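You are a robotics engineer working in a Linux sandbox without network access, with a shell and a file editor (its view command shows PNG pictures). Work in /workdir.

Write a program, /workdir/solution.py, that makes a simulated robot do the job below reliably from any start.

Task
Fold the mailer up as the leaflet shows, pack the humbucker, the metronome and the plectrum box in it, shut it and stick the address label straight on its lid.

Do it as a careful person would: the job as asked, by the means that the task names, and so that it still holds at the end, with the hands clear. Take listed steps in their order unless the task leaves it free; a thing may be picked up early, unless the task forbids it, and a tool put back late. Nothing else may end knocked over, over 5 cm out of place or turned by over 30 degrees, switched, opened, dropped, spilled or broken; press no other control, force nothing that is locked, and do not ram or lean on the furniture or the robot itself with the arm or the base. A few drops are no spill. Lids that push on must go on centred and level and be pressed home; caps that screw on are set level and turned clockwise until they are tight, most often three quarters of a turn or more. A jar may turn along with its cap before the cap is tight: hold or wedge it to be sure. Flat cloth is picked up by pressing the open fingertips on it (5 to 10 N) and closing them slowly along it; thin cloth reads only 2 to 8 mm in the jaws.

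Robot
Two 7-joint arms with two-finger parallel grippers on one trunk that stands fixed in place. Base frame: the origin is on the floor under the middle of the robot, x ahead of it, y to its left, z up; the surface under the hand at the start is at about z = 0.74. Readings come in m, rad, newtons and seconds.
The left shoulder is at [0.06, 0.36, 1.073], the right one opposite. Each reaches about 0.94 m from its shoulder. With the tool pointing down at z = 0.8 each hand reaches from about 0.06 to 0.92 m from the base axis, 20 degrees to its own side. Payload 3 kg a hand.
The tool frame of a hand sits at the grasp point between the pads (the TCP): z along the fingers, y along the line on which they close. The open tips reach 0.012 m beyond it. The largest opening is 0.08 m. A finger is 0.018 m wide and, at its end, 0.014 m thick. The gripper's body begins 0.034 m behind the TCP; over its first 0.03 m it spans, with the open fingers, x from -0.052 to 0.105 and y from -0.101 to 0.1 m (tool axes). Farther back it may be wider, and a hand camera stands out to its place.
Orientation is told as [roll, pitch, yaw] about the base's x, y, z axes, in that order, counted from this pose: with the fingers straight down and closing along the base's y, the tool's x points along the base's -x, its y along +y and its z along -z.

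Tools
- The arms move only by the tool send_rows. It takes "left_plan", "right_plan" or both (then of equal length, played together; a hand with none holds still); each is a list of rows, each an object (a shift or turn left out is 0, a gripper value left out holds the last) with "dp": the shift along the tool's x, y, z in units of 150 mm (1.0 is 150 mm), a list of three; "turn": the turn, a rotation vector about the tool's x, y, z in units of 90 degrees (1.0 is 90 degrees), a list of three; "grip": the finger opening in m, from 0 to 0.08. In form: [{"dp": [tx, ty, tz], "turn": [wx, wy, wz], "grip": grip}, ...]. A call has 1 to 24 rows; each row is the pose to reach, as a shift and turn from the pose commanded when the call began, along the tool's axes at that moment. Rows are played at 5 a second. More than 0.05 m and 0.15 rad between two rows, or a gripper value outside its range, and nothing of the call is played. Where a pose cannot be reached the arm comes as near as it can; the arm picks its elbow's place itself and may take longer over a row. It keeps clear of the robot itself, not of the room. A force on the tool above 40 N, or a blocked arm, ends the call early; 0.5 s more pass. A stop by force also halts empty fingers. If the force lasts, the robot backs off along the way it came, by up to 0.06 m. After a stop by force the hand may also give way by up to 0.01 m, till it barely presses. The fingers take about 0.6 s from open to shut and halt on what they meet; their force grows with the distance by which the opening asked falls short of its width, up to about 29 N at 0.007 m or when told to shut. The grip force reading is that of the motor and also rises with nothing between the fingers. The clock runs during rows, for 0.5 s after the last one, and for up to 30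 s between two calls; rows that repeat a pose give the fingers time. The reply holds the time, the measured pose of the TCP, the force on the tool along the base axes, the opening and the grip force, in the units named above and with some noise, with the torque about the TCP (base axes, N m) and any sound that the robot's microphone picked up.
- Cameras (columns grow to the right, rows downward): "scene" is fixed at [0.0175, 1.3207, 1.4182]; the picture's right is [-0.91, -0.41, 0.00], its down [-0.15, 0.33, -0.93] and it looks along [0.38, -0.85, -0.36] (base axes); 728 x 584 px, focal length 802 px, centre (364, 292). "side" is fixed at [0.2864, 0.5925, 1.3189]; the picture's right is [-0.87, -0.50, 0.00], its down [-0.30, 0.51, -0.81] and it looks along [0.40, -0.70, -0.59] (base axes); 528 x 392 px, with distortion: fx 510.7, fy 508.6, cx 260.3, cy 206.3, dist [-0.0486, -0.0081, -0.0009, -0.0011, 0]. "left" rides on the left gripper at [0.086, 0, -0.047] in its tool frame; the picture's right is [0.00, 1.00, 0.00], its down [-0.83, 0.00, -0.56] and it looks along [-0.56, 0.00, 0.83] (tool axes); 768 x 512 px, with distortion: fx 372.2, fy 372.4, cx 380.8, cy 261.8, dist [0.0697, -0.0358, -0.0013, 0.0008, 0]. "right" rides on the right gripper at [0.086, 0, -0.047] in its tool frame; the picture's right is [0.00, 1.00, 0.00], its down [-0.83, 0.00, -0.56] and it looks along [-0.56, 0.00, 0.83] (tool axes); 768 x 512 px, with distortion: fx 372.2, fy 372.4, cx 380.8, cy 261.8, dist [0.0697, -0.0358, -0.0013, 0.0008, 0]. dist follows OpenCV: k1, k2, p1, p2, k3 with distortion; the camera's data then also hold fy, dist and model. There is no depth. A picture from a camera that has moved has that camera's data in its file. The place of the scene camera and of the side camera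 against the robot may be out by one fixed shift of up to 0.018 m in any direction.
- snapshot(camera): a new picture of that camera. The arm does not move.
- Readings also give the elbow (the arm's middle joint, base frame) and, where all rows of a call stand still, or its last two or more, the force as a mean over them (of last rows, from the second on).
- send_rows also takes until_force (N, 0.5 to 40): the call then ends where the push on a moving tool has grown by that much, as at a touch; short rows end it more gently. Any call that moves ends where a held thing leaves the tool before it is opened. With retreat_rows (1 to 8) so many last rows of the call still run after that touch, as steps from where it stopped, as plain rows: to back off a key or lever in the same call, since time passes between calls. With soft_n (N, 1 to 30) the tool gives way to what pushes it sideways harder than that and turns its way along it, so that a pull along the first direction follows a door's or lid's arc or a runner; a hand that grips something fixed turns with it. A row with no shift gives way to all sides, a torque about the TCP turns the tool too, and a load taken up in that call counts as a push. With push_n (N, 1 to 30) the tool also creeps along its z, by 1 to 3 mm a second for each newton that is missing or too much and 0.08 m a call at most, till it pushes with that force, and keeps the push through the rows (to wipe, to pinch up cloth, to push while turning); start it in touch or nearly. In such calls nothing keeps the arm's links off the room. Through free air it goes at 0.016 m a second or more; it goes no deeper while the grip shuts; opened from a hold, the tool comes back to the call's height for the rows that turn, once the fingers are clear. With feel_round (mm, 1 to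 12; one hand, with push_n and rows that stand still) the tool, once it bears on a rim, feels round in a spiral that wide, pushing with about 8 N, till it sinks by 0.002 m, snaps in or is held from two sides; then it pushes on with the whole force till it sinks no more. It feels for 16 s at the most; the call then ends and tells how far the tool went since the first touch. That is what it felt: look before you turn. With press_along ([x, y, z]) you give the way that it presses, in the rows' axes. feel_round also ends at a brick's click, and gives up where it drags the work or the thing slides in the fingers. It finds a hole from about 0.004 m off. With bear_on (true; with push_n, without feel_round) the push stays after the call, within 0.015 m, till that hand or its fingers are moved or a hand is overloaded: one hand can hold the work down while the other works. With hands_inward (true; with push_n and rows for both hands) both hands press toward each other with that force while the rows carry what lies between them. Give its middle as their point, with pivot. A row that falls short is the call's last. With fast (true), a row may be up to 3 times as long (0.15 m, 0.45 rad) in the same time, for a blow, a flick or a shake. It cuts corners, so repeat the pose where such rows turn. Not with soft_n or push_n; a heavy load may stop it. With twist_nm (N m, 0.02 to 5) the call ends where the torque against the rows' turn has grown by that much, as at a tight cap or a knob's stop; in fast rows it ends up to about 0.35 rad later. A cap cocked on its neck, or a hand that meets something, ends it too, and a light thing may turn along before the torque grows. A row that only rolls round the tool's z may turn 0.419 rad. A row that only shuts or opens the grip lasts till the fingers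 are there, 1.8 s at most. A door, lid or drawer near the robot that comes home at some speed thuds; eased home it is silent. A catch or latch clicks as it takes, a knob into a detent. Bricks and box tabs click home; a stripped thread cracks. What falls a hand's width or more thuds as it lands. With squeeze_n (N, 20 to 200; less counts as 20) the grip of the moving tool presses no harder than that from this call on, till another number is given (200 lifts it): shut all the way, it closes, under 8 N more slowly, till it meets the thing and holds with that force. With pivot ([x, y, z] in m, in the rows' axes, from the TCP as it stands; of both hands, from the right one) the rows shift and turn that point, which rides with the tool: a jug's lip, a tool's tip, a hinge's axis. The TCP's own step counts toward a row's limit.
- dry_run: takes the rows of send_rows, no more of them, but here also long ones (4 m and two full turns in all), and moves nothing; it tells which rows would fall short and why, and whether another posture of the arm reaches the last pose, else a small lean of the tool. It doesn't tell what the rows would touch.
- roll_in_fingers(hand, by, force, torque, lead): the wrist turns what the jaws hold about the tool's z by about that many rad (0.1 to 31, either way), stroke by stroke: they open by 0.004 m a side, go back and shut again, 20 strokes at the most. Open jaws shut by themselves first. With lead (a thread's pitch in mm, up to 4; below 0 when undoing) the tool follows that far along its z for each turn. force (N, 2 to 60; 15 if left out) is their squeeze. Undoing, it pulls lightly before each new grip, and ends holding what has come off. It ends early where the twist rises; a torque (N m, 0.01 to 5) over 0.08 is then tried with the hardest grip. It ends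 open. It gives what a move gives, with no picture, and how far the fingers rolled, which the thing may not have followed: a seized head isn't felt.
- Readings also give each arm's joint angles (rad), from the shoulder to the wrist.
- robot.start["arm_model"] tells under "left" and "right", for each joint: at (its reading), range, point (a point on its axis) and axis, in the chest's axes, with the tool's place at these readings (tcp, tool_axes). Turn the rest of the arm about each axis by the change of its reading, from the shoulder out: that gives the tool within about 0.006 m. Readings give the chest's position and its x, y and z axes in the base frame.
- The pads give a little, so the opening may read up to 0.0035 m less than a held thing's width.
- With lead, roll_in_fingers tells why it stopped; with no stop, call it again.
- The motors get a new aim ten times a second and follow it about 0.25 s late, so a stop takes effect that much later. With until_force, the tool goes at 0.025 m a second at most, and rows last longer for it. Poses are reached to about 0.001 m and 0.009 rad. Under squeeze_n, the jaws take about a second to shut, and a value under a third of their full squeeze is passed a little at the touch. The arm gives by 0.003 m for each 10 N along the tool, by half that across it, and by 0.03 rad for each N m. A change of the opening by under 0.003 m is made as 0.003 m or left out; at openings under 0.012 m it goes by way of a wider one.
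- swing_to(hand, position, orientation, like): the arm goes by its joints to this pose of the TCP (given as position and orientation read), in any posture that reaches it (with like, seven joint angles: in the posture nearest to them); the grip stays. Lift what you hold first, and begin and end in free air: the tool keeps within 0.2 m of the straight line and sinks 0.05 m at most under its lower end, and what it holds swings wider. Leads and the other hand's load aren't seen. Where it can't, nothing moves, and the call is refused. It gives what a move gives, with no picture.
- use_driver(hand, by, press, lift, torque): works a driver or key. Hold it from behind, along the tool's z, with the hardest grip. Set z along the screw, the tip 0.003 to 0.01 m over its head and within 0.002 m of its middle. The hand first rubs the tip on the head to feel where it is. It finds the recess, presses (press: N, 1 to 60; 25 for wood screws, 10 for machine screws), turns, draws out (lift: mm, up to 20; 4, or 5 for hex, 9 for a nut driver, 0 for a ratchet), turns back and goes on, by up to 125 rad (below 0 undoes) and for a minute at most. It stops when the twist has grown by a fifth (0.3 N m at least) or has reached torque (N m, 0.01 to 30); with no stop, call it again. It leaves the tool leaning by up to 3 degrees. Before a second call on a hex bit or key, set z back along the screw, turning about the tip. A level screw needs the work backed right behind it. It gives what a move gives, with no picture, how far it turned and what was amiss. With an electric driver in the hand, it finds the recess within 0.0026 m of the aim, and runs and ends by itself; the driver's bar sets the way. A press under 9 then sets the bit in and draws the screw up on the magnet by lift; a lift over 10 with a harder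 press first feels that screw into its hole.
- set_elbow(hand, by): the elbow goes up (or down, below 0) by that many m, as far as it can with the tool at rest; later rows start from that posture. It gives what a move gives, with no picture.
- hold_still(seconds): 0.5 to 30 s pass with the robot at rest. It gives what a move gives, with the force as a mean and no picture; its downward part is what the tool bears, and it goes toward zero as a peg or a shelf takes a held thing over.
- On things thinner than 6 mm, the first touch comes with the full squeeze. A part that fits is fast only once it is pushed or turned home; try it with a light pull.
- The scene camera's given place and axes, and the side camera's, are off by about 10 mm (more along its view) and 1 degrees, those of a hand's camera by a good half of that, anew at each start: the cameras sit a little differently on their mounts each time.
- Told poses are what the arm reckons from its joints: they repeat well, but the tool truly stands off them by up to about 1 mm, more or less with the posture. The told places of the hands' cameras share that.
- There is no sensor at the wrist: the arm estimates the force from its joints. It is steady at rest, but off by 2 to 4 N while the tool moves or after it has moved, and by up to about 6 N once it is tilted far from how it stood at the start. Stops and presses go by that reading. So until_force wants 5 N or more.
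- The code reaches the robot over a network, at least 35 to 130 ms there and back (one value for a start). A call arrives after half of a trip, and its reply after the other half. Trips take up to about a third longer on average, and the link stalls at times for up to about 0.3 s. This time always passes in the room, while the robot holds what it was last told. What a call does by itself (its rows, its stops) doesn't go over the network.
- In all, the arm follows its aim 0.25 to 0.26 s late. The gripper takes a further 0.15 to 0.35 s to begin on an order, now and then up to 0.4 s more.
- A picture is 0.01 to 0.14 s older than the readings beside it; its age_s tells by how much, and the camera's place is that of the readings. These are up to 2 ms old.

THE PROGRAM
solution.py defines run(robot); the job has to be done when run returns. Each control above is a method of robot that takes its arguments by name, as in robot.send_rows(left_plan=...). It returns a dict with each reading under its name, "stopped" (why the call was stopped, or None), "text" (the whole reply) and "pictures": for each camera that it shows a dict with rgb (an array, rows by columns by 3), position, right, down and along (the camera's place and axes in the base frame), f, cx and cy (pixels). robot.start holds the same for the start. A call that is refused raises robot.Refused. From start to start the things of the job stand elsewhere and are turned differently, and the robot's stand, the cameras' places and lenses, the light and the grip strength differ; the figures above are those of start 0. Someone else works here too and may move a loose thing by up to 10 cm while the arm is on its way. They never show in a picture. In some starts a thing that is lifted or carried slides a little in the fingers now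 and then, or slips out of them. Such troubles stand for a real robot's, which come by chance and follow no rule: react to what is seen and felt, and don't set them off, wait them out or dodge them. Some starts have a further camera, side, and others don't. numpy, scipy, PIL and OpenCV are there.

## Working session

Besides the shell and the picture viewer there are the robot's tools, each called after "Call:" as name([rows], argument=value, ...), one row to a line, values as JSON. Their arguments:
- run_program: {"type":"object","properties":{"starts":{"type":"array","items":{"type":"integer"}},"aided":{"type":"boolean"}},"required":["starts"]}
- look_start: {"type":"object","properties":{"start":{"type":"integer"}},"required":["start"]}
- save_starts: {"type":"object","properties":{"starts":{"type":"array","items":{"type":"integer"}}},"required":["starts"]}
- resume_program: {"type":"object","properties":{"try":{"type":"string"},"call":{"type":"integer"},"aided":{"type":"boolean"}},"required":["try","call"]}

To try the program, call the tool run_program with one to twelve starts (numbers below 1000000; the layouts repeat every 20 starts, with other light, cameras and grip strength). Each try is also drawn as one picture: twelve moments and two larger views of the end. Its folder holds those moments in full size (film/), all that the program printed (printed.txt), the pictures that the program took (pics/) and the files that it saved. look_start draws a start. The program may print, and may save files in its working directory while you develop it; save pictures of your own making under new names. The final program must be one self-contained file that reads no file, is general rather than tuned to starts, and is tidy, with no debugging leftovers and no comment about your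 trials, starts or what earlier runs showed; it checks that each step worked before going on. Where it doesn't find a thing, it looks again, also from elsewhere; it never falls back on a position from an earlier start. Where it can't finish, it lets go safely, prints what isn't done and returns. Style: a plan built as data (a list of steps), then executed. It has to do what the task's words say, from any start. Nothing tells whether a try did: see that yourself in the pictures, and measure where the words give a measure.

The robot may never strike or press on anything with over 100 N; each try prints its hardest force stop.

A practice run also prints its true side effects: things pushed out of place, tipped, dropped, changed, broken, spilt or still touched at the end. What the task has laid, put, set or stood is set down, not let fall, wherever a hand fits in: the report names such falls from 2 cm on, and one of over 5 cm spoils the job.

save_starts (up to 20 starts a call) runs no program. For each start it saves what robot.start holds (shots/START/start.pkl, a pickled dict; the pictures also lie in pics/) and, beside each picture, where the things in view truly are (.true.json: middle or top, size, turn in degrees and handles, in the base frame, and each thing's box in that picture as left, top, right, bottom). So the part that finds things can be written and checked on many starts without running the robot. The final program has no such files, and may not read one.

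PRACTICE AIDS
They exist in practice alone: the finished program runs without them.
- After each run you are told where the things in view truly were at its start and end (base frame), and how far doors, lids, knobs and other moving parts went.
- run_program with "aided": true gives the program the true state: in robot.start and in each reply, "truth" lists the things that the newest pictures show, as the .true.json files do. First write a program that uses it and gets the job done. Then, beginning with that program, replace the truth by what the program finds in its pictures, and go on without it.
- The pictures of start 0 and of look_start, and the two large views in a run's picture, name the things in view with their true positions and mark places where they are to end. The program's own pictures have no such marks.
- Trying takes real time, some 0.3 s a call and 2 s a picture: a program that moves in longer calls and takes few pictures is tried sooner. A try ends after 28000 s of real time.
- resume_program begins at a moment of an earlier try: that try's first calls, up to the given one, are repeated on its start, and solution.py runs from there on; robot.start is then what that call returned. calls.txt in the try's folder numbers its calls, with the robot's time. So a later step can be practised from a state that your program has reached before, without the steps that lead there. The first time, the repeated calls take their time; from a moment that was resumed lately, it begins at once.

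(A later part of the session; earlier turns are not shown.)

```bash
cd /workdir; cat src/g_fold.py src/i_label.py
```

```text
# ---------------------------------------------------------------- front and back walls
# Card springs back to about 0.6 of its fold, so each crease is folded well past square and held there.

def bear(arms, hand, above, force, height, drag=(0, 0, 0)):
    """Keep pressing the mailer down; above gives the hand's pose at a height over its touch."""
    low = above(-5)._replace(p=above(-5).p + drag)
    arms.go(hand, above(height), above(4))
    arms.go(hand, above(0), low, step=3)
    arms.go(hand, low, low, low, push_n=force, bear_on=True, press_along=(-low.R[2]).tolist())


def unbear(arms, hand, above, height):
    arms.go(hand, above(20))
    arms.wait(0.5)
    arms.sync(hand)
    arms.go(hand, above(height))


def on_floor(box):
    return lambda z: box.at((-52, -4, CARD + z), -90, 22, 90, x=-9, grip=78)


def beside_lid(box, point):
    return box.at(point, -80, 55, 10, y=-40, grip=80)


def under_lid(box, angle, u=64):
    """One finger under the lid while lid and back wall stand at that angle."""
    return beside_lid(box, (u, *((51.5, HINGE) + 170 * unit(angle) + 13 * unit(angle - 90))))


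def raise_back_wall(job):
    """Tip the blank over the table's edge, get a finger under the lid, and lift it."""
    arms, box = job.arms, job.box()
    arm_length = 96 - (box.point(-50, 0, 0)[0] - job.edge)

    def lever(z):
        return box.at((-50, -96, CARD + z), -90, x=-9, grip=30)

    arms.both({"left": [lever(60), lever(4)], "right": [beside_lid(box, (140, 140, 170)), beside_lid(box, (108, 218, 130))]})
    arms.go("left", lever(-arm_length * math.tan(math.radians(15)) - 1.5), step=2)
    arms.go("right", beside_lid(box, (108, 218, 34)), beside_lid(box, (62, 218, 34)), under_lid(box, 17))
    arms.go("left", lever(0), lever(3), lever(50))
    bear(arms, "left", on_floor(box), 28, 55, (-2, 0, 0))
    arms.go("right", *[under_lid(box, a) for a in (28, 37, 46, 54, 63, 72, 50, 35, 22)],
            under_lid(box, 22, 104), beside_lid(box, (150, 180, 170)))
    unbear(arms, "left", on_floor(box), 120)
    job.angles["back wall"] = 25


def behind_front_wall(box, angle, gap=0):
    """The fingertip that pushes the front wall to that angle: first under its edge, then on its face."""
    along_wall, normal = unit(angle), unit(angle - 90)
    out, z = HINGE * normal + (53 * along_wall + 14 * unit(242) if angle < 62 else 39 * along_wall)
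    return at_front(box, (30, -51.5 - out - gap, HINGE + z))


def at_front(box, point):
    return box.at(point, 90, 28, -90, x=9, y=-47, grip=80)


def fold_front_wall(job):
    arms, box = job.arms, job.box()
    way_in = [at_front(box, point) for point in ((160, -90, 130), (85, -100, 90), (35, -118, 40))]
    way_in[0].p[0] = max(way_in[0].p[0], 380)
    bear(arms, "left", on_floor(box), 28, 120)
    arms.swing("right", way_in[0], "lean back")
    arms.go("right", *way_in[1:], behind_front_wall(box, -4, 14),
            *[behind_front_wall(box, a) for a in np.linspace(-4, 143, 16)])
    arms.wait(10)
    arms.go("right", *[behind_front_wall(box, a) for a in (124, 105, 87, 68)], behind_front_wall(box, 68, 25), *way_in[::-1])
    arms.swing("right", station(box))
    unbear(arms, "left", on_floor(box), 120)
    job.angles.update({"front wall": 80, "floor": job.angles["back wall"]})     # the lid's weight rocks it back


def fold_back_wall(job):
    arms, box = job.arms, job.box()
    start = np.clip(job.angles["back wall"] - 14, 17, 76)

    def on_side_wall(z):
        return box.at((-183, 0, CARD + z), 180, 10, 180, x=9, grip=68)

    arms.swing("left", on_side_wall(130), "lean out")
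    bear(arms, "left", on_side_wall, 28, 70)
    arms.go("right", beside_lid(box, (130, 180, 170)), under_lid(box, start, 104),
            *[under_lid(box, a) for a in np.linspace(start, 152, 16)])
    arms.wait(25)
    arms.go("right", *[under_lid(box, a) for a in np.linspace(143, 78, 8)], under_lid(box, 78, 104),
            beside_lid(box, (170, 130, 220)))
    unbear(arms, "left", on_side_wall, 140)
    job.angles.update({"back wall": 82, "lid": 9})
    job.angles.pop("floor", 0)


# ---------------------------------------------------------------- ears and side walls

def on_front_wall(end, wall=90, grip=None, back=0, down=0):
    """The other hand pinching the front wall, which stands at that angle."""
    pose = end.at((-63, -51.5, 32.4 - down), 180, 22, 180, grip=grip, back=back)
    return swivel(pose, end.point(0, -51.5, HINGE), end.axes[:, 0], 90 - wall)


def take_front_wall(arms, end, wall):
    """Come down in front of the lid's reach, take the front wall and stand it upright."""
    wall = min(wall, 88)
    above = [on_front_wall(end, wall, 46, back) for back in (90, 12)]
    above = [pose._replace(p=pose.p - 10 * end.axes[:, 1]) for pose in above]
    arms.swing(end.other, raised(above[0], 70), "lean out")
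    arms.go(end.other, *above, on_front_wall(end, wall, 30, 2))
    arms.pinch(end.other, "the front wall")
    arms.go(end.other, on_front_wall(end))


def leave_front_wall(arms, end, wall):
    arms.go(end.other, on_front_wall(end))
    arms.grip(end.other, 30)
    arms.go(end.other, on_front_wall(end, wall), on_front_wall(end, wall, back=90),
            raised(on_front_wall(end, wall, back=90), 50))
    arms.swing(end.other, station(end.seen_from(-end.side)))


def slide(job, side, site):
    """Slide the pinched mailer to a site; the free hand goes along above it."""
    start, job.place = job.box(side), job.sites[site]
    end = job.box(side)
    job.arms.both({end.other: [on_front_wall(start, down=-1), on_front_wall(end, down=-1), on_front_wall(end)],
                   end.hand: [job.arms.aim[end.hand], station(end)]}, step=15)
    return end


def fold_front_ear(arms, end):
    def behind(angle, gap=0, z=27):
        normal = unit(angle - 90)
        point = (95, -51.5) + 31 * unit(angle) + normal * (HINGE + gap + np.abs(normal) @ (7, 9))
        return end.at((*point, z), -90, y=47, grip=80)

    arms.go(end.hand, behind(0, 8, 90), behind(0, 8), *map(behind, np.linspace(0, 148, 10)))
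    arms.wait(3)
    arms.go(end.hand, behind(124), behind(99), behind(75), behind(75, 6, 90))


# By the ear's angle: the camera's bearing, the lean along u and against v, the opening, and the
# fingertip's place along the ear, up the wall and off the ear.
BACK_EAR = [(0, 0, 36, 0, 80, 40, 26, 14), (30, -15, 38, 14, 80, 38, 26, 12), (55, -50, 34, 27, 60, 37, 28, 10),
            (75, -78, 26, 29, 20, 36, 29, 8), (100, -90, 21, 28, 10, 36, 29, 8), (150, -90, 19, 29, 10, 36, 29, 10)]


def fold_back_ear(arms, end, wall):
    up, inward, outward = vec(0, *unit(wall)), vec(0, *unit(wall + 90)), vec(1, 0, 0)

    def behind(angle, shift=(0, 0, 0), back=0):
        camera, lean_u, lean_v, grip, out, height, off = blend(BACK_EAR, angle)
        c, s = unit(angle)
        point = (95, 51.5, HINGE) + (outward * c + inward * s) * out + up * height + (outward * s - inward * c) * off
        return end.at(point + shift, camera, math.hypot(lean_u, lean_v), bearing((lean_u, -lean_v)),
                      y=grip / 2 + 7, grip=grip, back=back)

    arms.swing(end.hand, behind(0, (35, 0, 90)))
    arms.go(end.hand, behind(0, (35, 10, 0)), behind(0, (0, 10, 0)),
            *map(behind, (15, 30, 45, 63, 82, 100, 115, 130, 145)))
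    arms.wait(6)
    arms.go(end.hand, behind(100), behind(85), behind(85, (15, 0, 0)), behind(85, (15, 0, 0), 70))
    arms.swing(end.hand, end.at((200, -20, 130), -90, 10, grip=0))


# The way of the fingertip that rolls a side wall over: u, z, the hand's lean and its opening.
ROLL = [(209, 16, 26, 0), (198, 27, 32, 0), (182, 41, 39, 0), (165, 56, 45, 0), (147, 69, 48, 10),
        (130, 77, 50, 45), (116, 76, 50, 60), (100, 74, 50, 55), (84, 74, 47, 48), (71, 74, 45, 42),
        (62, 60, 25, 42), (63, 45, 10, 38), (70, 30, 0, 30), (80, 22, 0, 20)]
TUCK_IN = [(72, 22), (68, 15), (76, 16), (80, 18), (84, 20), (88, 22), (91, 23)]


def rolling(end, u, z, lean, grip):
    return end.at((u, np.interp(lean, (5, 25), (-20, -28)), z), -90, lean, y=grip / 2, grip=grip)


def astride(end, palm, grip, lean=0, out=0):
    """A finger on each side of the double wall, with the palm at that height."""
    pose = end.at((99.7 - max(grip, 9.7) / 2 + out, -20, palm - 46), -90, grip=grip)
    return swivel(pose, end.point(95, 0, 35), end.axes[:, 1], -end.side * lean)


def roll_side_wall(arms, end, first):
    """Tip the mailer to get a finger under the side wall, and roll that up, over and down."""
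    heel, angle = (212, 6) if first else (100, 9)
    tipped = swivel(on_front_wall(end, 85), end.point(-heel, 0, 0), end.axes[:, 1], -end.side * angle)
    path = [rolling(end, *row) for row in ROLL]
    outside = rolling(end, ROLL[0][0] + 25, *ROLL[0][1:])
    arms.both({end.other: [tipped], end.hand: [raised(outside, 80)]})
    arms.go(end.hand, outside)
    arms.both({end.other: [tipped, on_front_wall(end), on_front_wall(end, down=5)], end.hand: path[:2]}, step=8)
    for pose in path[2:]:
        arms.go(end.hand, pose, step=12)


def press_home(arms, end, *presses):
    """Press the double wall with the palm until its tab clicks into the floor."""
    clicks = arms.clicks
    for press in presses:
        if arms.clicks == clicks:
            arms.go(end.hand, *[astride(end, *press)] * 3, step=3)


def square_up(arms, end):
    """Stand the back wall upright, keep it so by clamping its ear, and stand the front wall upright."""
    far = end.seen_from(-end.side)
    arms.go(end.hand, astride(end, 63, 16), astride(end, 56, 16), step=3)
    leave_front_wall(arms, end, 80)
    arms.go(end.other, beside_lid(far, (150, 150, 190)), under_lid(far, 62, 110), under_lid(far, 62, 40), under_lid(far, 76, 40))
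    arms.go(end.other, under_lid(far, 100, 40), step=10)
    arms.go(end.hand, *[astride(end, 56, 0)] * 2, step=3)
    arms.go(end.hand, *[astride(end, 52, 0, 2)] * 2, step=3)
    arms.go(end.other, under_lid(far, 76, 40), under_lid(far, 76, 110), station(far))
    take_front_wall(arms, end, 82)
    arms.go(end.other, on_front_wall(end, 92), on_front_wall(end, 92, down=2))


def fold_end(job, side):
    """Fold in both ears of one end and roll its side wall over them until the tab clicks."""
    arms, first = job.arms, not job.latched
    take_front_wall(arms, job.box(side), job.angles["front wall"])
    end = slide(job, side, job.box(side).hand)
    arms.go(end.other, on_front_wall(end, down=5))
    if end.hand + " back ear" not in job.angles:
        fold_front_ear(arms, end)
        fold_back_ear(arms, end, min(job.angles["back wall"], 87))
        job.angles.update({end.hand + " front ear": 90, end.hand + " back ear": 90})
    roll_side_wall(arms, end, first)
    clicks = arms.clicks
    if first:
        square_up(arms, end)
    else:
        arms.go(end.hand, *[rolling(end, u, z, 0, 105 - u) for u, z in TUCK_IN], step=3)
        arms.go(end.hand, astride(end, 69, 11), astride(end, 55, 11), step=3)
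    if arms.clicks == clicks:
        press_home(arms, end, (51, 12), (51, 0), (50, 12), (50, 0, 3), (49, 13), (49, 0, -2), (48, 12))
    if arms.clicks > clicks:
        job.latched.add(side)
        job.angles.update({"front wall": 88, "back wall": 87, **dict.fromkeys(side_wall(end.hand), 90)})
    arms.go(end.hand, astride(end, 60, 12), astride(end, 60, 30, out=8), astride(end, 115, 30, out=8),
            astride(end, 160, 30, out=60))
    arms.swing(end.hand, station(end))
    if len(job.latched) == 2:
        end = slide(job, side, "packing")
    leave_front_wall(arms, end, 87)


def side_wall(hand):
    return [f"{hand} {part}" for part in ("outer wall", "wall top", "inner wall")]


# ---------------------------------------------------------------- the label

GRIPPED = -31                   # where along the label's free edge the fingers take it
STICK_AT = (17, 0)              # where the leaflet shows the label on the lid


def on_label(label, bend, angle, grip=0, gap=0, back=0, pitch=None):
    """The lower pad under the label's free part, which rises at that angle from its bend (v, z).

    The hand also leans in sideways, which keeps the wrist away from the shoulder.
    """
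    edge = (GRIPPED, *(bend + 20 * unit(180 - angle) - (gap, 0)))
    pose = label.at(edge, 0, 90 - (pitch or angle), -90, y=grip / 2, back=back - 12, grip=grip)
    return swivel(pose, label.point(*edge), pose.R[:, 1], 30)


def beside_feeder(feeder, height, grip):
    pose = on_label(feeder, (0, height), 90, grip)
    return pose._replace(p=vec(max(pose.p[0], 500), pose.p[1] + 60, pose.p[2]))


def sight_label(job):
    job.arms.swing("right", beside_feeder(Frame(*job.label), 170, 80), "lean in")
    for height, reach in ((170, 130), (270, 200)):
        job.arms.go("right", beside_feeder(Frame(*job.label), height, 80))
        job.arms.wait(0.5)
        place = find_feeder([job.view("right")], job.label, (reach, reach, 45))
        if place is not None:
            job.label = place
            return Frame(*place)
    raise Trouble("the label is not in sight")


def peel_label(job):
    """Bend the label's free part up with one pad, pinch it, and roll the label off the feeder."""
    arms, feeder = job.arms, sight_label(job)

    def bent(angle, grip=80, gap=0, back=0):    # any steeper than 72, and the open upper finger would meet the feeder
        return on_label(feeder, (-10, FEEDER_TOP - 0.5), angle, grip, gap, back, max(angle, 72))

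    arms.go("right", beside_feeder(feeder, 130, 80), bent(-20, 80, 5, 35), bent(-20, 80, 5))
    arms.go("right", *map(bent, np.linspace(0, 72, 10)), step=4)
    arms.go("right", *[bent(np.interp(grip, (0, 50), (90, 72)), grip) for grip in (*range(75, 10, -5), 0, 0, 0, 0)])
    rolled = [swivel(bent(90, 0), feeder.point(-13, 0, FEEDER_TOP), feeder.axes[:, 1], angle) for angle in range(2, 22, 2)]
    arms.go("right", *rolled, raised(rolled[-1], 8), step=2.5)
    arms.go("right", on_label(feeder, (15, FEEDER_TOP + 50), 90), step=5)
    arms.go("right", beside_feeder(feeder, 170, 0))


def label_in_hand(job, spot):
    """Where the label lies that the right hand holds with its far part flat on the lid."""
    job.arms.wait(0.5)
    solid = prism(oblong(-40, 40, -10, 30), TOP, TOP + 0.5)
    place, share = fit([job.view("right")], lambda place: [placed(solid, *place)], (spot.x, spot.y, spot.yaw),
                       (10, 10, 15), "white", "not white", (45, 24, 12, 6, 4))
    if share < 0.3:
        raise Trouble("the label is not in the fingers")
    return place


def lay_label(job):
    """Lay the label's far part flat on the lid, press it on with the upper finger, and draw the lower one away."""
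    arms, box = job.arms, job.box()
    target = spot = Frame(*box.point(*STICK_AT, 0)[:2], box.yaw)

    def laying(slope, pitch, grip=0):
        return on_label(spot, (30, TOP + 1) + 40 * unit(180 - slope), pitch, grip)

    arms.travel("left", job.box(-1).at((380, 0, 280), 0, grip=80))
    arms.go("right", raised(laying(45, 90), 90))
    for last in (False, False, True):
        way = [raised(laying(45, 45), 25), *[laying(slope, 90 - slope) for slope in range(45, -1, -5)]]
        arms.go("right", *way, step=6)
        x, y, yaw = label_in_hand(job, spot) - (spot.x, spot.y, spot.yaw)
        spot_wanted = Frame(*(target.origin - spin(-yaw) @ (x, y, 0))[:2], target.yaw - yaw)
        if last or abs(spot_wanted.yaw - spot.yaw) < 2.5 and np.linalg.norm(spot_wanted.origin - spot.origin) < 6:
            break
        arms.go("right", *way[::-1], step=6)
        spot = spot_wanted
    arms.go("right", *[laying(0, 90, grip) for grip in (4, 8, 12, 16, 20, 20)])
    arms.go("right", *[laying(0, pitch, 20) for pitch in (92, 94, 96, 98, 100, 102, 104, 106, 106, 106)])
    pressed = arms.aim["right"]
    arms.go("right", *[Pose(pressed.p + pressed.R[:, 1] * (grip - 20) / 2, pressed.R, grip) for grip in range(24, 60, 4)])
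    arms.go("right", raised(arms.aim["right"], 20), step=4)
    arms.go("right", raised(arms.aim["right"], 110))


def find_label_on_lid(job):
    views = job.views_from({"right": in_box(job.box(), 17, 20, 210, 80)})
    return find_label(views, job.place, (60, 30, 45), TOP)


def press_label(job):
    """Dab the whole label down with the shut fingertips, and see that it lies straight."""
    arms, place = job.arms, find_label_on_lid(job)
    if place is None:
        raise Trouble("the label is not on the lid")
    label = Frame(*place)
    arms.go("right", in_box(label, 0, 20, TOP + 60, 0))
    for v in (20, 0, -20):
        for u in (0, -26, 26):
            arms.go("right", in_box(label, u, v, TOP + 12), in_box(label, u, v, TOP + 2))
            arms.go("right", in_box(label, u, v, TOP - 5), step=2, until_force=9)
            arms.go("right", in_box(label, u, v, TOP + 12))
    place = find_label_on_lid(job)
    job.labelled = place is not None and abs(wrap(place[2] - job.place[2], 180)) < 5
    arms.go("right", station(job.box()))


def stick_label(job):
    peel_label(job)
    lay_label(job)
```

```bash
cd /workdir; cat src/f_bench.py
```

```text
# ---------------------------------------------------------------- making room and laying out the blank

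# Views of the bench: fingertips, bearing of the camera, lean and its bearing, in the robot's frame.
SURVEY = [((200, 430, 330), -90, 18, 90), ((230, 560, 300), -160, 0, 0), ((170, 450, 190), -50, 0, 0),
          ((170, 520, 260), 0, 0, 0), ((190, 560, 290), 70, 0, 0)]
SECOND_SURVEY = [((330, 560, 330), -90, 10, 90), ((130, 600, 300), -60, 0, 0),
                 ((300, 450, 290), 0, 20, 180), ((260, 640, 290), 40, 0, 0)]
OVERHANG = 75                   # the floor's middle lies this far in from the edge while the lid is levered up
MIDDLE = vec(0, 36, 0)          # the blank turns about this point
BLANK = fringe(folded({}), 1, count=90)

# For each stage: where the mailer best stands, and the oblongs round it that it and the hands sweep
# at the height of the items and at the height of the bulky things.
Site = namedtuple("Site", "x y low high")
END_LOW = [(-352, 105, -62, 10), (-292, 105, 10, 55), (-300, -100, 55, 110), (-312, -115, 110, 146), (-186, -125, 146, 183)]
END_HIGH = [(-365, 212, -110, 60), (-230, 200, -165, -110), (-312, -100, 60, 148), (-240, -125, 148, 225)]
SITES = {
    "front": Site(None, 40, [(-212, 212, -105, 105), (-130, 205, 105, 270)], [(-298, 212, -105, 105), (-130, 233, 105, 280)]),
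    "left": Site(510, 10, END_LOW + [(105, 212, -62, 62)], END_HIGH),
    "right": Site(510, 120, *([(-u1, -u0, v0, v1) for u0, u1, v0, v1 in areas] for areas in (END_LOW, END_HIGH))),
    "packing": Site(510, 60, [(-105, 105, -55, 55)], [(-260, 200, -110, 130)]),
}


def patches(areas):
    return [prism(oblong(*area), 0, 0) for area in areas]


def carpet(length, width):
    """Points all over an oblong."""
    return np.insert(np.mgrid[-0.5:0.5:7j, -0.5:0.5:7j].reshape(2, -1).T * (length, width), 2, 0, 1)


def item_at(name, place, margin=0):
    return placed(block(ITEMS[name].length + 2 * margin, ITEMS[name].width + 2 * margin, 0, 0), *place)


def survey(job):
    """Look round, set the cameras right by the blank, and find everything."""
    views = []
    for poses in (SURVEY, SECOND_SURVEY):
        for pose in poses:
            views += job.views_from({robot_frame(side).hand: robot_frame(side).at(*pose, grip=80) for side in (-1, 1)})
        place = find_mailer(views[:2] + views[-4:-2], (520, -30, 0), (240, 250, 180), {})
        job.place, share = calibrate(views, [job.cameras[hand] for hand in HANDS], place)
        job.items = {name: find_item(views[::2], name, (560, 200), (320, 260)) for name in ITEMS}
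        job.label = find_feeder(views[1::2], (520, -360, -90), (260, 200, 90))
        if share > 0.5 and job.label is not None and all(place is not None for place in job.items.values()):
            break
    else:
        raise Trouble("not everything of the job is in sight")
    job.edge = find_edge(views)
    map_bench(job, views)


def map_bench(job, views):
    """Note what is in the way, and choose the sites."""
    clear, seen = (sum(view.read(colour, Room.SPOTS) for view in views) for colour in ("table", "seen"))
    loose = Room.under(mailer_at(job.place, {}) + [item_at(name, place, 16) for name, place in job.items.items()])
    free = morph(loose, cv2.MORPH_DILATE, 5)
    free |= (clear > 0.55 * seen + 0.1) | (Room.SPOTS[..., 0] < job.edge + 12)
    taken = ~free | Room.under([placed(FEEDER, *job.label)])
    job.room = Room(morph(taken, cv2.MORPH_CLOSE, 15))
    job.bulky = Room(morph(morph(taken, cv2.MORPH_CLOSE, 3), cv2.MORPH_OPEN, 9))
    for name, site in SITES.items():
        best = vec(site.x or job.edge + OVERHANG, site.y, -90)
        places = grid(best, (55 if site.x else 0, 70, 0), (5, 5, 1))
        places = places[places[:, 0] > job.edge + 68]
        low, high = (fringe(patches(areas), 1, count=140) for areas in (site.low, site.high))
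        cost = 2 * job.room.crowding(low, places, 5) + 6 * job.bulky.crowding(high, places, 10)
        job.sites[name] = places[np.argmin(cost + np.linalg.norm(places - best, axis=1))]


def find_feeder(views, centre, reach):
    """The place of the label that the feeder holds out."""
    return find_label(views, centre, reach, FEEDER_TOP, [("dark", vec((-30, 50, 75), (0, 70, 75), (30, 50, 75)))])


def routes(job, goal):
    """Ways of the blank to goal, the least crowded first: it is shifted, turned and shifted again."""
    start, end = (vec(*placed(MIDDLE, *place)[:2], place[2]) for place in (job.place, goal))
    angle = wrap(end[2] - start[2])
    ways = []
    for angle in [angle] + [angle - math.copysign(360, angle)] * int(abs(angle) > 130):
        for via in [start, end, *grid((max(job.edge + 180, 480), 0, 0), (60, 100, 0), (20, 20, 1))]:
            stops = vec(start, (*via[:2], start[2]), (*via[:2], start[2] + angle), (*end[:2], start[2] + angle))
            lengths = np.linalg.norm(np.diff(stops, axis=0) * (1, 1, 3), axis=1)
            way = np.vstack([np.linspace(a, b, math.ceil(length / 14) + 1)[1:] for a, b, length in zip(stops, stops[1:], lengths)])
            way = vec(*[(*placed(-MIDDLE, *place)[:2], place[2]) for place in way])
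            cramped = max(430 - via[0], job.edge + 130 - via[0], 0) * abs(angle) / 4
            ways.append((np.sum(job.room.crowding(BLANK, way, 25) ** 2) + lengths.sum() + cramped, way))
    return [way for _, way in sorted(ways, key=lambda way: way[0])]


def cage(place, corner, headings, z, gap):
    """Poses with the shut fingertips in two opposite corners between an ear and a side wall.

    The signs in corner tell which of them the right hand takes.
    """
    poses = {}
    for side, hand in zip((-1, 1), HANDS):
        c, s = np.abs(unit(side * headings[hand] - 90 - place[2]))
        tip = side * vec(*corner) * (142.2 + 14 * c + 9 * s + gap, 52.8 + 9 * c + 14 * s + gap)
        x, y, _ = Frame(*place).point(*tip, 0)
        poses[hand] = robot_frame(side).at((-side * y, x, z), headings[hand] - 90, grip=0)
    return poses


def cage_reach(job, way, corner, heading, margin):
    """For each hand, how many places of the way it can follow with that heading."""
    poses = [cage(place, corner, dict.fromkeys(HANDS, heading), 0, 6) for place in way]
    left, right = (vec(*[pose[hand].p[:2] for pose in poses]) for hand in HANDS)
    counts = {}
    for side, hand, tips in zip((-1, 1), HANDS, (left, right)):
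        x, y = (tips * (1, side) - SHOULDER[:2]).T
        fits = (left - right)[:, 1] > 50
        inset = tips[:, 0] - job.edge       # a tip that has left the table must not run into its edge
        fits &= (np.minimum.accumulate(inset) > -6) | (inset < -19) | (np.diff(inset, prepend=inset[0]) <= 0)
        fits &= (np.hypot(x, y) > 295) & (x > 170) & (np.degrees(np.arctan2(y, x)) - heading < 106)
        fits &= job.bulky.crowding(HAND, np.insert(tips, 2, 180 + side * heading, 1), margin) == 0
        counts[hand] = np.append(fits, False).argmin()
    return counts


def next_leg(job, goal):
    """The hold that takes the blank farthest on its way, and that part of the way."""
    ways, legs = routes(job, goal)[:10], []
    for margin, way in itertools.product((4, -2, -8), ways):
        way = [job.place, *way]
        for corner in ((1, -1), (1, 1), (-1, 1), (-1, -1)):
            reach = {heading: cage_reach(job, way, corner, heading, margin) for heading in (0, 90, -90, 45, -45)}
            count = min(max(counts[hand] for counts in reach.values()) for hand in HANDS)
            headings = {hand: next(heading for heading in reach if reach[heading][hand] >= count) for hand in HANDS}
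            legs.append((corner, headings, way[:count]))
        if any(len(leg[2]) >= min(4, len(way)) for leg in legs):
            break
    return max(legs, key=lambda leg: len(leg[2]))


def lay_out_blank(job):
    """Move the flat blank between two fingertips until it lies square at the table's edge."""
    arms = job.arms

    def move(*stages, **options):
        poses = [cage(place, corner, headings, z, gap) for place, z, gap in stages]
        arms.both({hand: [pose[hand] for pose in poses] for hand in HANDS}, **options)

    job.look()
    goal = job.sites["front"]
    for _ in range(10):
        if blank_is_laid_out(job):
            return
        corner, headings, way = next_leg(job, goal)
        if len(way) < 2:
            raise Trouble("there is no room for the hands at the blank")
        move((way[0], 90, 6), (way[0], 10, 6), (way[0], 3.5, 6), step=45)
        move((way[0], 1.3, 6), step=0.8)
        move(*[(place, 1.3, 0.8) for place in way], step=14, until_force=16)
        job.place = reached = min(way, key=lambda place: sum(
            np.linalg.norm(pose.p - arms.aim[hand].p) for hand, pose in cage(place, corner, headings, 1.3, 0.8).items()))
        move((reached, 1.5, 5), (reached, 120, 5))
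        job.look()
        if np.allclose(reached[:2], goal[:2]):
            lag = reached - job.place
            goal = job.sites["front"] + np.clip((*lag[:2], wrap(lag[2])), -4, 4)


def blank_is_laid_out(job):
    x, y, yaw = job.place - job.sites["front"]
    return abs(x) < 3.5 and abs(y) < 8 and abs(wrap(yaw)) < 2.2


def over(place, z, shift=0, grip=None):
    """The left hand over an item, to close across it, with the fingertips at z."""
    return Frame(*place).at((0, 0, z), 180, x=-shift, grip=grip)


def hand_room(job):
    """What the left hand's body has to keep clear of while it handles the items."""
    return job.bulky.with_([placed(solid, *job.sites["packing"]) for solid in patches([(-135, 135, 35, 100), (-100, 100, -55, 55)])])


def grasps(place):
    """The item's place, named with each turn that the wrist can take it in."""
    x, y, yaw = place
    return vec(*[(x, y, angle) for angle in (yaw % 180 - 180, yaw % 180) if -150 < angle < 82] or [(x, y, yaw % 180)])


def grasp(room, place):
    places = grasps(place)
    return places[np.argmin(room.crowding(HAND, places + (0, 0, 180), 15) + np.abs(places[:, 2] + 30) / 50)]


def sight(job, name):
    """Find an item from straight above. Where it is no longer there, look round for it."""
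    room, left = hand_room(job) if job.latched else job.bulky, robot_frame(-1)
    for _ in range(3):
        place = grasp(room, job.items[name])
        x, y, _ = place
        stances = [over(place, 170, grip=80), left.at((max(y, 150), min(x, 700), 300), -40, grip=80),
                   left.at((220, 520, 330), -90, grip=80), left.at((300, 520, 300), 20, grip=80)]
        for stance, reach in zip(stances, (130, 130, 320, 320)):
            found = find_item(job.views_from({"left": stance}), name, (x, y), (reach, reach))
            if found is not None:
                break
        else:
            break
        job.items[name] = grasp(room, found)
        if stance is stances[0] and np.hypot(*(found - place)[:2]) < 40:
            return
    if found is None:
        raise Trouble(f"the {name} is not in sight")


def pick(job, name, shift):
    """Take an item by its long sides, shift from its middle towards the camera, and lift it a little."""
    arms, width = job.arms, ITEMS[name].width
    for _ in range(4):
        arms.go("left", raised(arms.aim["left"], max(TABLE_Z + 180 - arms.aim["left"].p[2], 0)), step=45)
        sight(job, name)
        place = job.items[name]
        arms.go("left", over(place, 80, shift, width + 22), over(place, 36, shift), step=45)
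        if not arms.go("left", over(place, 9, shift), step=6, until_force=8):
            arms.grip("left", 0)
            arms.go("left", over(place, 36, shift))
            if holds(job, name):
                return
            arms.go("left", over(place, 10, shift))
        arms.grip("left", max(arms.opening("left"), width) + 14)
    raise Trouble(f"the {name} could not be picked up")


def put_down(job, name, lifted):
    """Lower the held item from where it hangs a little over the table, and let go."""
    arms = job.arms
    arms.go("left", lifted, raised(lifted, -10))
    arms.go("left", raised(lifted, -27.5), step=3, until_force=8)
    arms.grip("left", ITEMS[name].width + 16)
    arms.go("left", raised(lifted, 24))


def holds(job, name):
    return abs(job.arms.opening("left") - ITEMS[name].width + 1) < 5


def hindrance(job, name, places):
    """How far an item at each of these places would be in the way, or hard to get at later."""
    item, sites = ITEMS[name], job.sites
    needed = [placed(solid, *sites[site]) for site in SITES for solid in patches(SITES[site].low)]
    needed += [solid for stop in routes(job, sites["front"])[0][::2] for solid in mailer_at(stop, {})]
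    needed.append(np.vstack([placed(block(424, 110, 0, 0), *sites[site]) for site in ("front", "left")]))
    return (Room(Room.under(needed)).crowding(carpet(item.length, item.width), places, 12)
            + hand_room(job).crowding(HAND, places + (0, 0, 180), 8))


def parking(job, name):
    """The best place for an item to wait."""
    item, place = ITEMS[name], job.items[name]
    places = grid((570, 290, -30), (260, 130, 95), (10, 10, 22.5))
    places = places[(places[:, 0] > job.edge + 60) & (np.hypot(*(places[:, :2] - (60, 360)).T) > 320)]
    others = [item_at(other, job.items[other]) for other in ITEMS if other != name] + mailer_at(job.place, {})
    cost = hindrance(job, name, places) + job.room.with_(others).crowding(carpet(item.length, item.width), places, 10)
    cost += Room(Room.under(others)).crowding(carpet(20, item.width + 50), places, 6)
    fingers = [placed(block(20, ITEMS[other].width + 50, 0, 0), *job.items[other]) for other in ITEMS if other != name]
    cost += Room(Room.under(fingers)).crowding(carpet(item.length, item.width), places, 6)
    return places[np.argmin(40 * cost + np.linalg.norm((places - place)[:, :2], axis=1) + np.maximum(places[:, 0] - 740, 0) * 2)]


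def in_the_way(job, name):
    return hindrance(job, name, grasps(job.items[name])).min()


def room_is_made(job):
    return all(in_the_way(job, name) < 16 for name in ITEMS)


def make_room(job):
    """Move the items that lie where the blank or the hands will go."""
    for name in sorted(ITEMS, key=lambda name: -job.items[name][0]):
        if in_the_way(job, name) > 6:
            pick(job, name, 0)
            goal = parking(job, name)
            job.arms.go("left", over(goal, 36))
            if not holds(job, name):
                raise Trouble(f"the {name} slipped out of the fingers")
            job.items[name] = goal
            put_down(job, name, over(goal, 36))
            sight(job, name)
```

```bash
cd /workdir; cat src/d_eyes.py; cat sim/whole.py
```

```text
# ---------------------------------------------------------------- seeing

MOUNT_SLACK = (8, 8, 12, 1, 1, 1)     # how far a camera's place and turn may be off


def warmth(rgb):
    """The picture's red against blue, red against green, and brightness."""
    red, green, blue = cv2.split(cv2.GaussianBlur(rgb.astype(np.float32), (0, 0), 0.8) + 8)
    return np.log(red / blue), np.log(red / green), (red + green + blue) / 3


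class Camera:
    """What is known of a hand's camera: the table's colour in it, and how its mount is off."""

    def __init__(self, picture):
        hue, flush, level = warmth(picture["rgb"])
        table = (level > 45) & (hue < np.quantile(hue[level > 45], 0.25))
        self.hue, self.flush = np.median(hue[table]), np.median(flush[table])
        self.error = np.zeros(len(MOUNT_SLACK))


class View:
    """A picture, with its pixels sorted by colour."""

    def __init__(self, camera, picture, opening):
        self.camera, self.picture = camera, picture
        self.place = vec(*picture["position"]) * 1000
        self.axes = np.array([picture[axis] for axis in ("right", "down", "along")], float).T
        self.rgb = cv2.GaussianBlur(picture["rgb"].astype(np.float32), (0, 0), 0.8)
        hue, flush, level = warmth(picture["rgb"])
        hue, flush = hue - camera.hue, flush - camera.flush
        level = level / np.median(level[(hue < 0.2) & (level > 45)].tolist() or 100)
        table, red = (hue < 0.2) & (level > 0.36) & (level < 1.55), flush > 0.75
        card = (hue > 0.7) & ~red
        grey = ~(table | card | red)
        green = np.uint8(grey & (level > 0.7) & (flush - 0.55 * hue < -0.05))
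        green = cv2.dilate(cv2.erode(green, np.ones((3, 3), np.uint8)), np.ones((17, 17), np.uint8)) > 0
        white = grey & (level > 1.3)
        mailer = card | morph(card, cv2.MORPH_DILATE, 13) & morph(table, cv2.MORPH_DILATE, 13) & ~table & (level < 0.7)
        colours = {"table": table, "card": card, "mailer": mailer, "not mailer": ~mailer, "ground": table | card, "thing": grey | red,
                   "red": red, "green": green, "not green": ~green, "silver": grey & (level > 0.8) & ~green,
                   "dark": grey & (level < 0.9), "white": white, "not white": ~white}
        clear = self.without_fingers(opening)
        self.colours = {name: (mask & clear).astype(np.float32) for name, mask in colours.items()}
        self.colours["seen"] = clear.astype(np.float32)

    def without_fingers(self, opening):
        mask = np.ones(self.rgb.shape[:2], np.uint8)
        lens = vec(86, 0, -47)
        axes = np.array([(0, 1, 0), (-0.83, 0, -0.56), (-0.56, 0, 0.83)])
        for side in (-1, 1):
            finger = [(x, side * (opening / 2 + y), z) for x in (-11, 12)
                      for y, z in ((-2, 13), (15, 13), (-2, -8), (8, -25), (27, -25))]
            pixels = self.project(self.place + (finger - lens) @ axes.T @ self.axes.T)
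            cv2.fillConvexPoly(mask, cv2.convexHull(pixels.astype(np.int32)), 0)
        return mask > 0

    def project(self, points):
        error, picture = self.camera.error, self.picture
        q = (points - self.place - self.axes @ error[:3]) @ (self.axes @ turn(error[3:]))
        depth = np.maximum(q[..., 2], 1)
        x, y = q[..., 0] / depth, q[..., 1] / depth
        k1, k2, p1, p2, k3 = picture.get("dist", (0,) * 5)
        r2 = np.minimum(x * x + y * y, 1.8)
        gain = 1 + r2 * (k1 + r2 * (k2 + r2 * k3))
        x, y = (x * gain + 2 * p1 * x * y + p2 * (r2 + 2 * x * x) * (r2 < 1.8),
                y * gain + 2 * p2 * x * y + p1 * (r2 + 2 * y * y) * (r2 < 1.8))
        pixels = np.stack([picture["f"] * x + picture["cx"], picture.get("fy", picture["f"]) * y + picture["cy"]], -1)
        return np.clip(pixels, -9000, 9000)

    def read(self, colour, points):
        """How much of that colour each of the points shows."""
        return sample(self.colours[colour], self.project(points))

    def cover(self, solids):
        """How much more card than background the solids cover."""
        mask = np.zeros(self.rgb.shape[:2], np.uint8)
        for solid in solids:
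            cv2.fillConvexPoly(mask, cv2.convexHull(np.int32(self.project(solid))), 1)
        card, table, seen = (cv2.mean(self.colours[name], mask)[0] for name in ("card", "table", "seen"))
        return cv2.countNonZero(mask) * (1.5 * card - 0.5 * table - 0.5 * seen)

    def outline(self, solids):
        """Points on the solids' silhouette, each as two corners, a share between them and a normal."""
        corners = self.project(np.vstack(solids)).astype(np.float32)
        ahead = (np.vstack(solids) - self.place) @ self.axes[:, 2] > 40
        covered, rows, first = np.zeros(self.rgb.shape[:2], np.uint8), [], 0
        for solid in solids:
            own = np.arange(first, first + len(solid))
            first += len(solid)
            if not ahead[own].all():
                continue
            hull = own[cv2.convexHull(corners[own], returnPoints=False)[:, 0]]
            cv2.fillConvexPoly(covered, np.int32(corners[hull] * 16), 1, shift=4)
            for a, b in zip(hull, np.roll(hull, -1)):
                dx, dy = corners[b] - corners[a]
                length = math.hypot(dx, dy)
                count = min(int(length / 5), 60)
                rows += [(a, b, (i + 0.5) / count, dy / length, -dx / length) for i in range(count)]
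        rows = np.array(rows).reshape(-1, 5)
        pixels = self.project(along(np.vstack(solids), rows))
        free = sample(covered, pixels[:, None] + rows[:, None, 3:] * [[2], [4]]).max(1, initial=0) == 0
        return rows[free & (sample(self.colours["seen"], pixels) > 0.5)]

    def edges(self, solids, inside, outside, reach):
        """The silhouette's points that have an edge between the two colours near, and those edges."""
        rows = self.outline(solids)
        start = self.project(along(np.vstack(solids), rows))
        offsets = np.arange(-reach - 3, reach + 4)
        line = start[:, None] + rows[:, None, 3:] * offsets[:, None]
        gate = sample(self.colours[inside], line)[:, :-6] * sample(self.colours[outside], line)[:, 6:] > 0.5
        shade = sample(self.rgb, line)
        slope = np.abs(shade[:, 2:] - shade[:, :-2]).sum(-1)
        best = (gate * slope[:, 2:-2] * (1 - 0.5 * np.abs(offsets[3:-3]) / reach)).argmax(1)
        near = best[:, None] + np.arange(1, 4)
        weights = np.take_along_axis(slope, near, 1) ** 2 + 1e-6
        shift = (offsets[1:-1][near] * weights).sum(1) / weights.sum(1)
        found = gate.any(1)
        return rows[found], (start + rows[:, 3:] * shift[:, None])[found]


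def sample(image, pixels):
    if not pixels.size:
        return np.zeros(pixels.shape[:-1] + image.shape[2:])
    grid = pixels.reshape(len(pixels), -1, 2).astype(np.float32)
    return cv2.remap(image, grid, None, cv2.INTER_LINEAR).reshape(pixels.shape[:-1] + image.shape[2:])


def along(corners, rows):
    a, b = corners[rows[:, 0].astype(int)], corners[rows[:, 1].astype(int)]
    return a + (b - a) * rows[:, 2:3]


def scores(views, probes, places):
    """For each place (x, y, yaw) of a thing, how well the probes show their colours.

    A probe is a colour and the points, in the thing's own frame, that should have it.
    """
    score = np.ones(len(places))
    for yaw in np.unique(places[:, 2]):
        chosen = places[:, 2] == yaw
        for colour, points in probes:
            points = placed(points, 0, 0, yaw) + places[chosen, None] * (1, 1, 0)
            pixels = [view.project(points) for view in views]
            hits, seen = (sum(sample(view.colours[name], p) for view, p in zip(views, pixels))
                          for name in (colour, "seen"))
            score[chosen] *= ((hits + 0.003) / (seen + 0.01)).mean(1)
    return score


def grid(centre, reach, step):
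    axes = [c + s * np.arange(-int(r / s), int(r / s) + 1) for c, r, s in zip(centre, reach, step)]
    return np.stack(np.meshgrid(*axes), -1).reshape(-1, 3).astype(float)


def locate(views, probes, centre, reach, step):
    """The best place within reach of centre, and its score: search coarsely, then round the best few."""
    places, step = grid(centre, reach, step), vec(*step)
    for count in (20, 3):
        best = places[np.argsort(-scores(views, probes, places))[:count]]
        step = step / 2.5
        places = np.vstack([grid(place, step * 1.5, step) for place in best])
    score = scores(views, probes, places)
    return places[score.argmax()], score.max()


def fit(views, shape, guess, slack, inside, outside="table", reaches=(9, 6, 4, 3, 3)):
    """Adjust the values that shape turns into solids until their silhouette lies on the pictures' edges.

    Gives the values and the share of the silhouette that lies on an edge.
    """
    values = guess = vec(*guess)
    for reach in reaches:
        solids = shape(values)
        matches = [view.edges(solids, inside, outside, reach) for view in views]

        def gaps(values):
            corners = np.vstack(shape(values))
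            return np.concatenate([((view.project(along(corners, rows)) - edges) * rows[:, 3:]).sum(1)
                                   for view, (rows, edges) in zip(views, matches)])

        def misfit(values):
            gap = gaps(values)
            return np.append(0.3 * gap / (1 + (3 * gap / reach) ** 2) ** 0.375, (values - guess) / slack)

        values = least_squares(misfit, values, x_scale=slack, max_nfev=12).x
    solids = shape(values)
    return values, np.sum(np.abs(gaps(values)) < 2) / max(sum(len(view.outline(solids)) for view in views), 1)


def find_mailer(views, centre, reach, angles):
    solids = folded(angles)
    faces = np.vstack([solid.mean(0) + 0.7 * (solid[::3] - solid.mean(0)) for solid in solids])
    probes = [("card", fringe(solids, -10) if not angles else faces), ("not mailer", fringe(solids, 10))]
    return locate(views, probes, centre, reach, (18, 18, 9))[0]


def find_angles(views, place, angles, names):
    """The crease angles, with those named chosen anew from their whole range."""
    angles, tried = dict(angles), np.arange(0, 101, 4.0)
    for name in names:
        cover = [sum(view.cover(mailer_at(place, {**angles, name: a})) for view in views) for a in tried]
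        angles[name] = tried[np.argmax(cover - 4 * np.abs(tried - angles.get(name, 0)))]
    return angles


def fit_mailer(views, place, angles, changed):
    """The mailer's place and crease angles near those given, and how well they fit."""
    names = [name for name in angles if name in SPRINGY or name in changed]
    values, share = fit(views, lambda values: mailer_at(values[:3], {**angles, **dict(zip(names, values[3:]))}),
                        (*place, *map(angles.get, names)), (8, 8, 3) + (4,) * len(names), "mailer", "not mailer",
                        (16, 10, 6, 4, 3))
    return values[:3], {**angles, **dict(zip(names, values[3:]))}, share


def calibrate(views, cameras, place):
    """Find how the cameras are off from their pictures of the flat blank. Gives its place and the fit."""
    def shape(values):
        for camera, error in zip(cameras, values[3:].reshape(2, -1)):
            camera.error = error
        return mailer_at(values[:3], {})

    values, share = fit(views, shape, (*place, *np.zeros(12)), (20, 20, 10) + MOUNT_SLACK * 2, "card", "table",
                        (24, 16, 10, 6, 4, 3))
    return values[:3], share


def lies_at(views, name, place):
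    """Whether something of the item's size lies close to that place."""
    return locate(views, [("thing", fringe([block(*ITEMS[name].shown)], -8, 19, 16))], place, (10, 10, 0), (5, 5, 5))[1] > 0.5


def find_item(views, name, centre, reach):
    """The item's place if it shows within reach of centre, else None."""
    item = ITEMS[name]
    solid = block(*item.shown)
    probes = [("thing", fringe([solid], -4, 16, 16)), ("ground", fringe([solid], 14, 10, 16)),
              (item.colour, block(*item.mark, 17, 17)[:4])]
    if item.colour != "green":
        probes.append(("not green", fringe([solid], -12, 17, 12)))
    place, score = locate(views, probes, (*centre, 0), (*reach, 89), (10, 10, 20))
    place, share = max((fit(views, lambda place: [placed(solid, *place)], place + (0, 0, yaw), (15, 15, 25),
                            "thing", "ground") for yaw in (0, 90)), key=lambda result: result[1])
    return place if score > 0.5 and share > 0.55 else None


def find_label(views, centre, reach, z, behind=()):
    """The place of the label lying at height z if it shows within reach of centre, else None."""
    solid = block(*LABEL, z - 0.2, z)
    probes = [("white", fringe([solid], -4, z, 16)), ("not white", fringe([solid], 10, z, 16)), *behind]
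    place, score = locate(views, probes, centre, reach, (10, 10, 15))
    place, share = fit(views, lambda place: [placed(solid, *place)], place, (15, 15, 25), "white", "not white")
    return place if score > 0.45 and share > 0.55 else None


def find_edge(views):
    """How far ahead the table begins. Only cameras above the table see its edge without its side."""
    x, y = np.meshgrid(np.arange(150, 560, 0.5), np.arange(-420, 420, 10.0))
    points = np.stack([x, y, np.full_like(x, TABLE_Z)], -1)
    starts = []
    for view in views:
        table, other = view.read("table", points) > 0.5, view.read("seen", points) - view.read("ground", points) > 0.5
        for on, off in zip(table, other):
            i = np.argmax(np.convolve(on, np.ones(30))[29:] == 30)
            if i > 20 and off[i - 20:i - 4].all() and x[0, i] < view.place[0] - 20:
                starts.append(x[0, i])
    if len(starts) < 10:
        raise Trouble("the table's edge is not in sight")
    starts = vec(*starts)
    near = np.abs(starts[:, None] - starts) < 4
    return np.median(starts[near[near.sum(1).argmax()]])


"""whole job in the local replica with fake vision: whole.py layout [first step] [last step]"""
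import sys,time,pickle,glob; sys.path.insert(0,'/workdir/sim'); import lsim,kin,mujoco
exec(''.join(open(f).read() for f in sorted(glob.glob('/workdir/src/[a-j]_*.py'))))
np.set_printoptions(precision=1,suppress=True,linewidth=200)
LAY=pickle.load(open('/workdir/sim/layouts.pkl','rb'))
EDGE=[450,450,350,300,400,250,350,300,400,350,350,250,350,350,450,250,300,450,250,250]
WALL=[.535,.525,.62,.545,.58,.64,.555,.585,.585,.52,.54,.545,.58,.54,.53,.535,.585,.595,.515,.555]
LEAF=[(910,150,910,-250),(870,150,850,-250),(850,100,830,-280),(740,240,720,-190),(870,110,870,-310),(710,120,730,-310),(810,270,750,-150),(690,160,730,-260),(870,120,790,-290),(820,130,800,-290),(820,110,820,-300),(710,60,700,-330),(780,160,760,-260),(800,180,800,-230),(850,280,950,-130),(720,120,640,-310),(750,160,780,-270),(850,50,940,-350),(720,260,720,-150),(680,270,700,-150)]
LEAD={2:345,5:345,16:345,4:400,7:400,8:400,11:400,12:350}
def obstacles(n):
    e=EDGE[n]; x0,y0,x1,y1=LEAF[n]; yaw=bearing((x1-x0,y1-y0)); ly=LEAD.get(n,450)
    O={'leaflet':placed(np.array([(u,v,z) for u in(-210,210) for v,z in((0,0),(193,0),(96,265))],float),(x0+x1)/2,(y0+y1)/2,yaw),
       'leads':prism(oblong(e+40,e+260,ly,ly+12),740,752),'pedboard':prism(oblong(e+320,e+500,ly-15,ly+250),740,750),'pedals':prism(oblong(e+340,e+480,ly+5,ly+250),740,802),'wall':prism(oblong(0,1100,-WALL[n]*1000-50,-WALL[n]*1000),740,1600)}
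    return O
import traceback
ODD={}
def watch(odd,arm):
    who=[f.name for f in traceback.extract_stack() if f.filename=='<string>' and f.name not in('both','go','call','grip','wait','carry_out','views_from')]; who=who[-1] if who[-1:]!=['swing'] and who else '/'.join(who[-2:])
    for k,v in odd.items(): k=who+' '+'+'.join(k); ODD[k]=max(ODD.get(k,0),float(v))
    for k,v in arm.items():
        if k!='apart' or v<.185: ODD[who+' '+k]=min(ODD.get(who+' '+k,9),v)
def world(n):
    global r,L,N,O
    N=n; L=LAY[n]; O=obstacles(n); lsim.EXTRA=''; A=''
    m=lambda k:(L[k][0]/1000,L[k][1]/1000,L[k][2])
    build0=getattr(lsim,'build0',lsim.build); lsim.build0=build0
    def build(*a):
        x=build0(*a)
        return x.replace('</asset>',''.join(lsim.mesh(k,v) for k,v in O.items())+'</asset>').replace('</worldbody>',''.join(f'<geom name="{k}" type="mesh" mesh="{k}"/>' for k in O)+'</worldbody>')
    lsim.build=build
    r=lsim.Robot(m('mailer'),EDGE[n]/1000,{k:m(k) for k in ITEMS},m('feeder'),watch=watch); return r
rng=np.random.default_rng(0)
def true(name):
    t=next(t for t in r.truth() if t['name']==name); return vec(t['centre'][0]*1000,t['centre'][1]*1000,t['yaw'])
def true_angles(): return {t['name'][7:]:t['now'] for t in r.truth() if 'now' in t}
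class FakeView:
    def read(s,colour,points):
        return np.ones(points.shape[:2]) if colour=='seen' else 1.0-Room.under(list(O.values()))
def fake_view(job,hand): job.cameras[hand]=None; return FakeView()
Job.view=fake_view
noise=lambda s:rng.normal(0,1,3)*(s,s,s/3)
find_mailer=lambda *a:true('mailer')
calibrate=lambda *a:(true('mailer')+noise(.6),.9)
fit_mailer=lambda v,p,angles,c:(true('mailer')+noise(.6),{k:true_angles().get(k,0) for k in angles},.9)
def find_item(v,name,centre,reach):
    p=true(name)+noise(1); return p if (np.abs(p[:2]-centre)<=vec(*reach)+8).all() else None
lies_at=lambda *a:True
find_feeder=lambda *a:vec(*L['address label'])
find_label=lambda v,centre,*a:vec(*centre)
label_in_hand=lambda job,spot:vec(spot.x,spot.y,spot.yaw)
find_edge=lambda v:EDGE[N]
def state():
    a=true_angles(); return f"t={r.d.time:.0f} {true('mailer')} "+' '.join(f"{''.join(w[0] for w in k.split())}{v:.0f}" for k,v in a.items() if v>3)+' | '+' '.join(str(true(k)) for k in ITEMS)
SWEPT={}; NOW=[None]
def record():
    glide=lsim.Robot.glide
    def g(s,*a,**k):
        out=glide(s,*a,**k); p=true('mailer'); F=Frame(*p[:2],-90)
        for i,n in enumerate(s.gn):
            if ':' in n:
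                v=s.hull(i)[0]*1000
                if v[:,2].min()<830: 
                    w=np.vstack([v]+[v*t+np.roll(v,k,0)*(1-t) for k in(1,2,4) for t in(.25,.5,.75)]); SWEPT.setdefault(NOW[0],[]).append(F.local(w[w[:,2]<830]))
        return out
    lsim.Robot.glide=g
def play(job,first,last):
    for i,step in list(enumerate(PLAN))[first:last+1]:
        NOW[0]=step.aim; print('==',i,step.aim,flush=True); ok=carry_out(job,step); print('   ',ok,state(),flush=True); odd=[f'{k} {v}' for k,v in ODD.items() if not(0<v<1 and '+' in k) and 'wall top+' not in k]; odd and print('    !!','; '.join(odd)); ODD.clear()
        if not ok: return False
    return True
if __name__=='__main__':
    world(int(sys.argv[1])); job=Job(r); record(); play(job,0,int(sys.argv[2]) if len(sys.argv)>2 else 99); print(job.sites); pickle.dump({k:np.vstack(v) for k,v in SWEPT.items()},open(f'/tmp/swept{N}.pkl','wb'))
```

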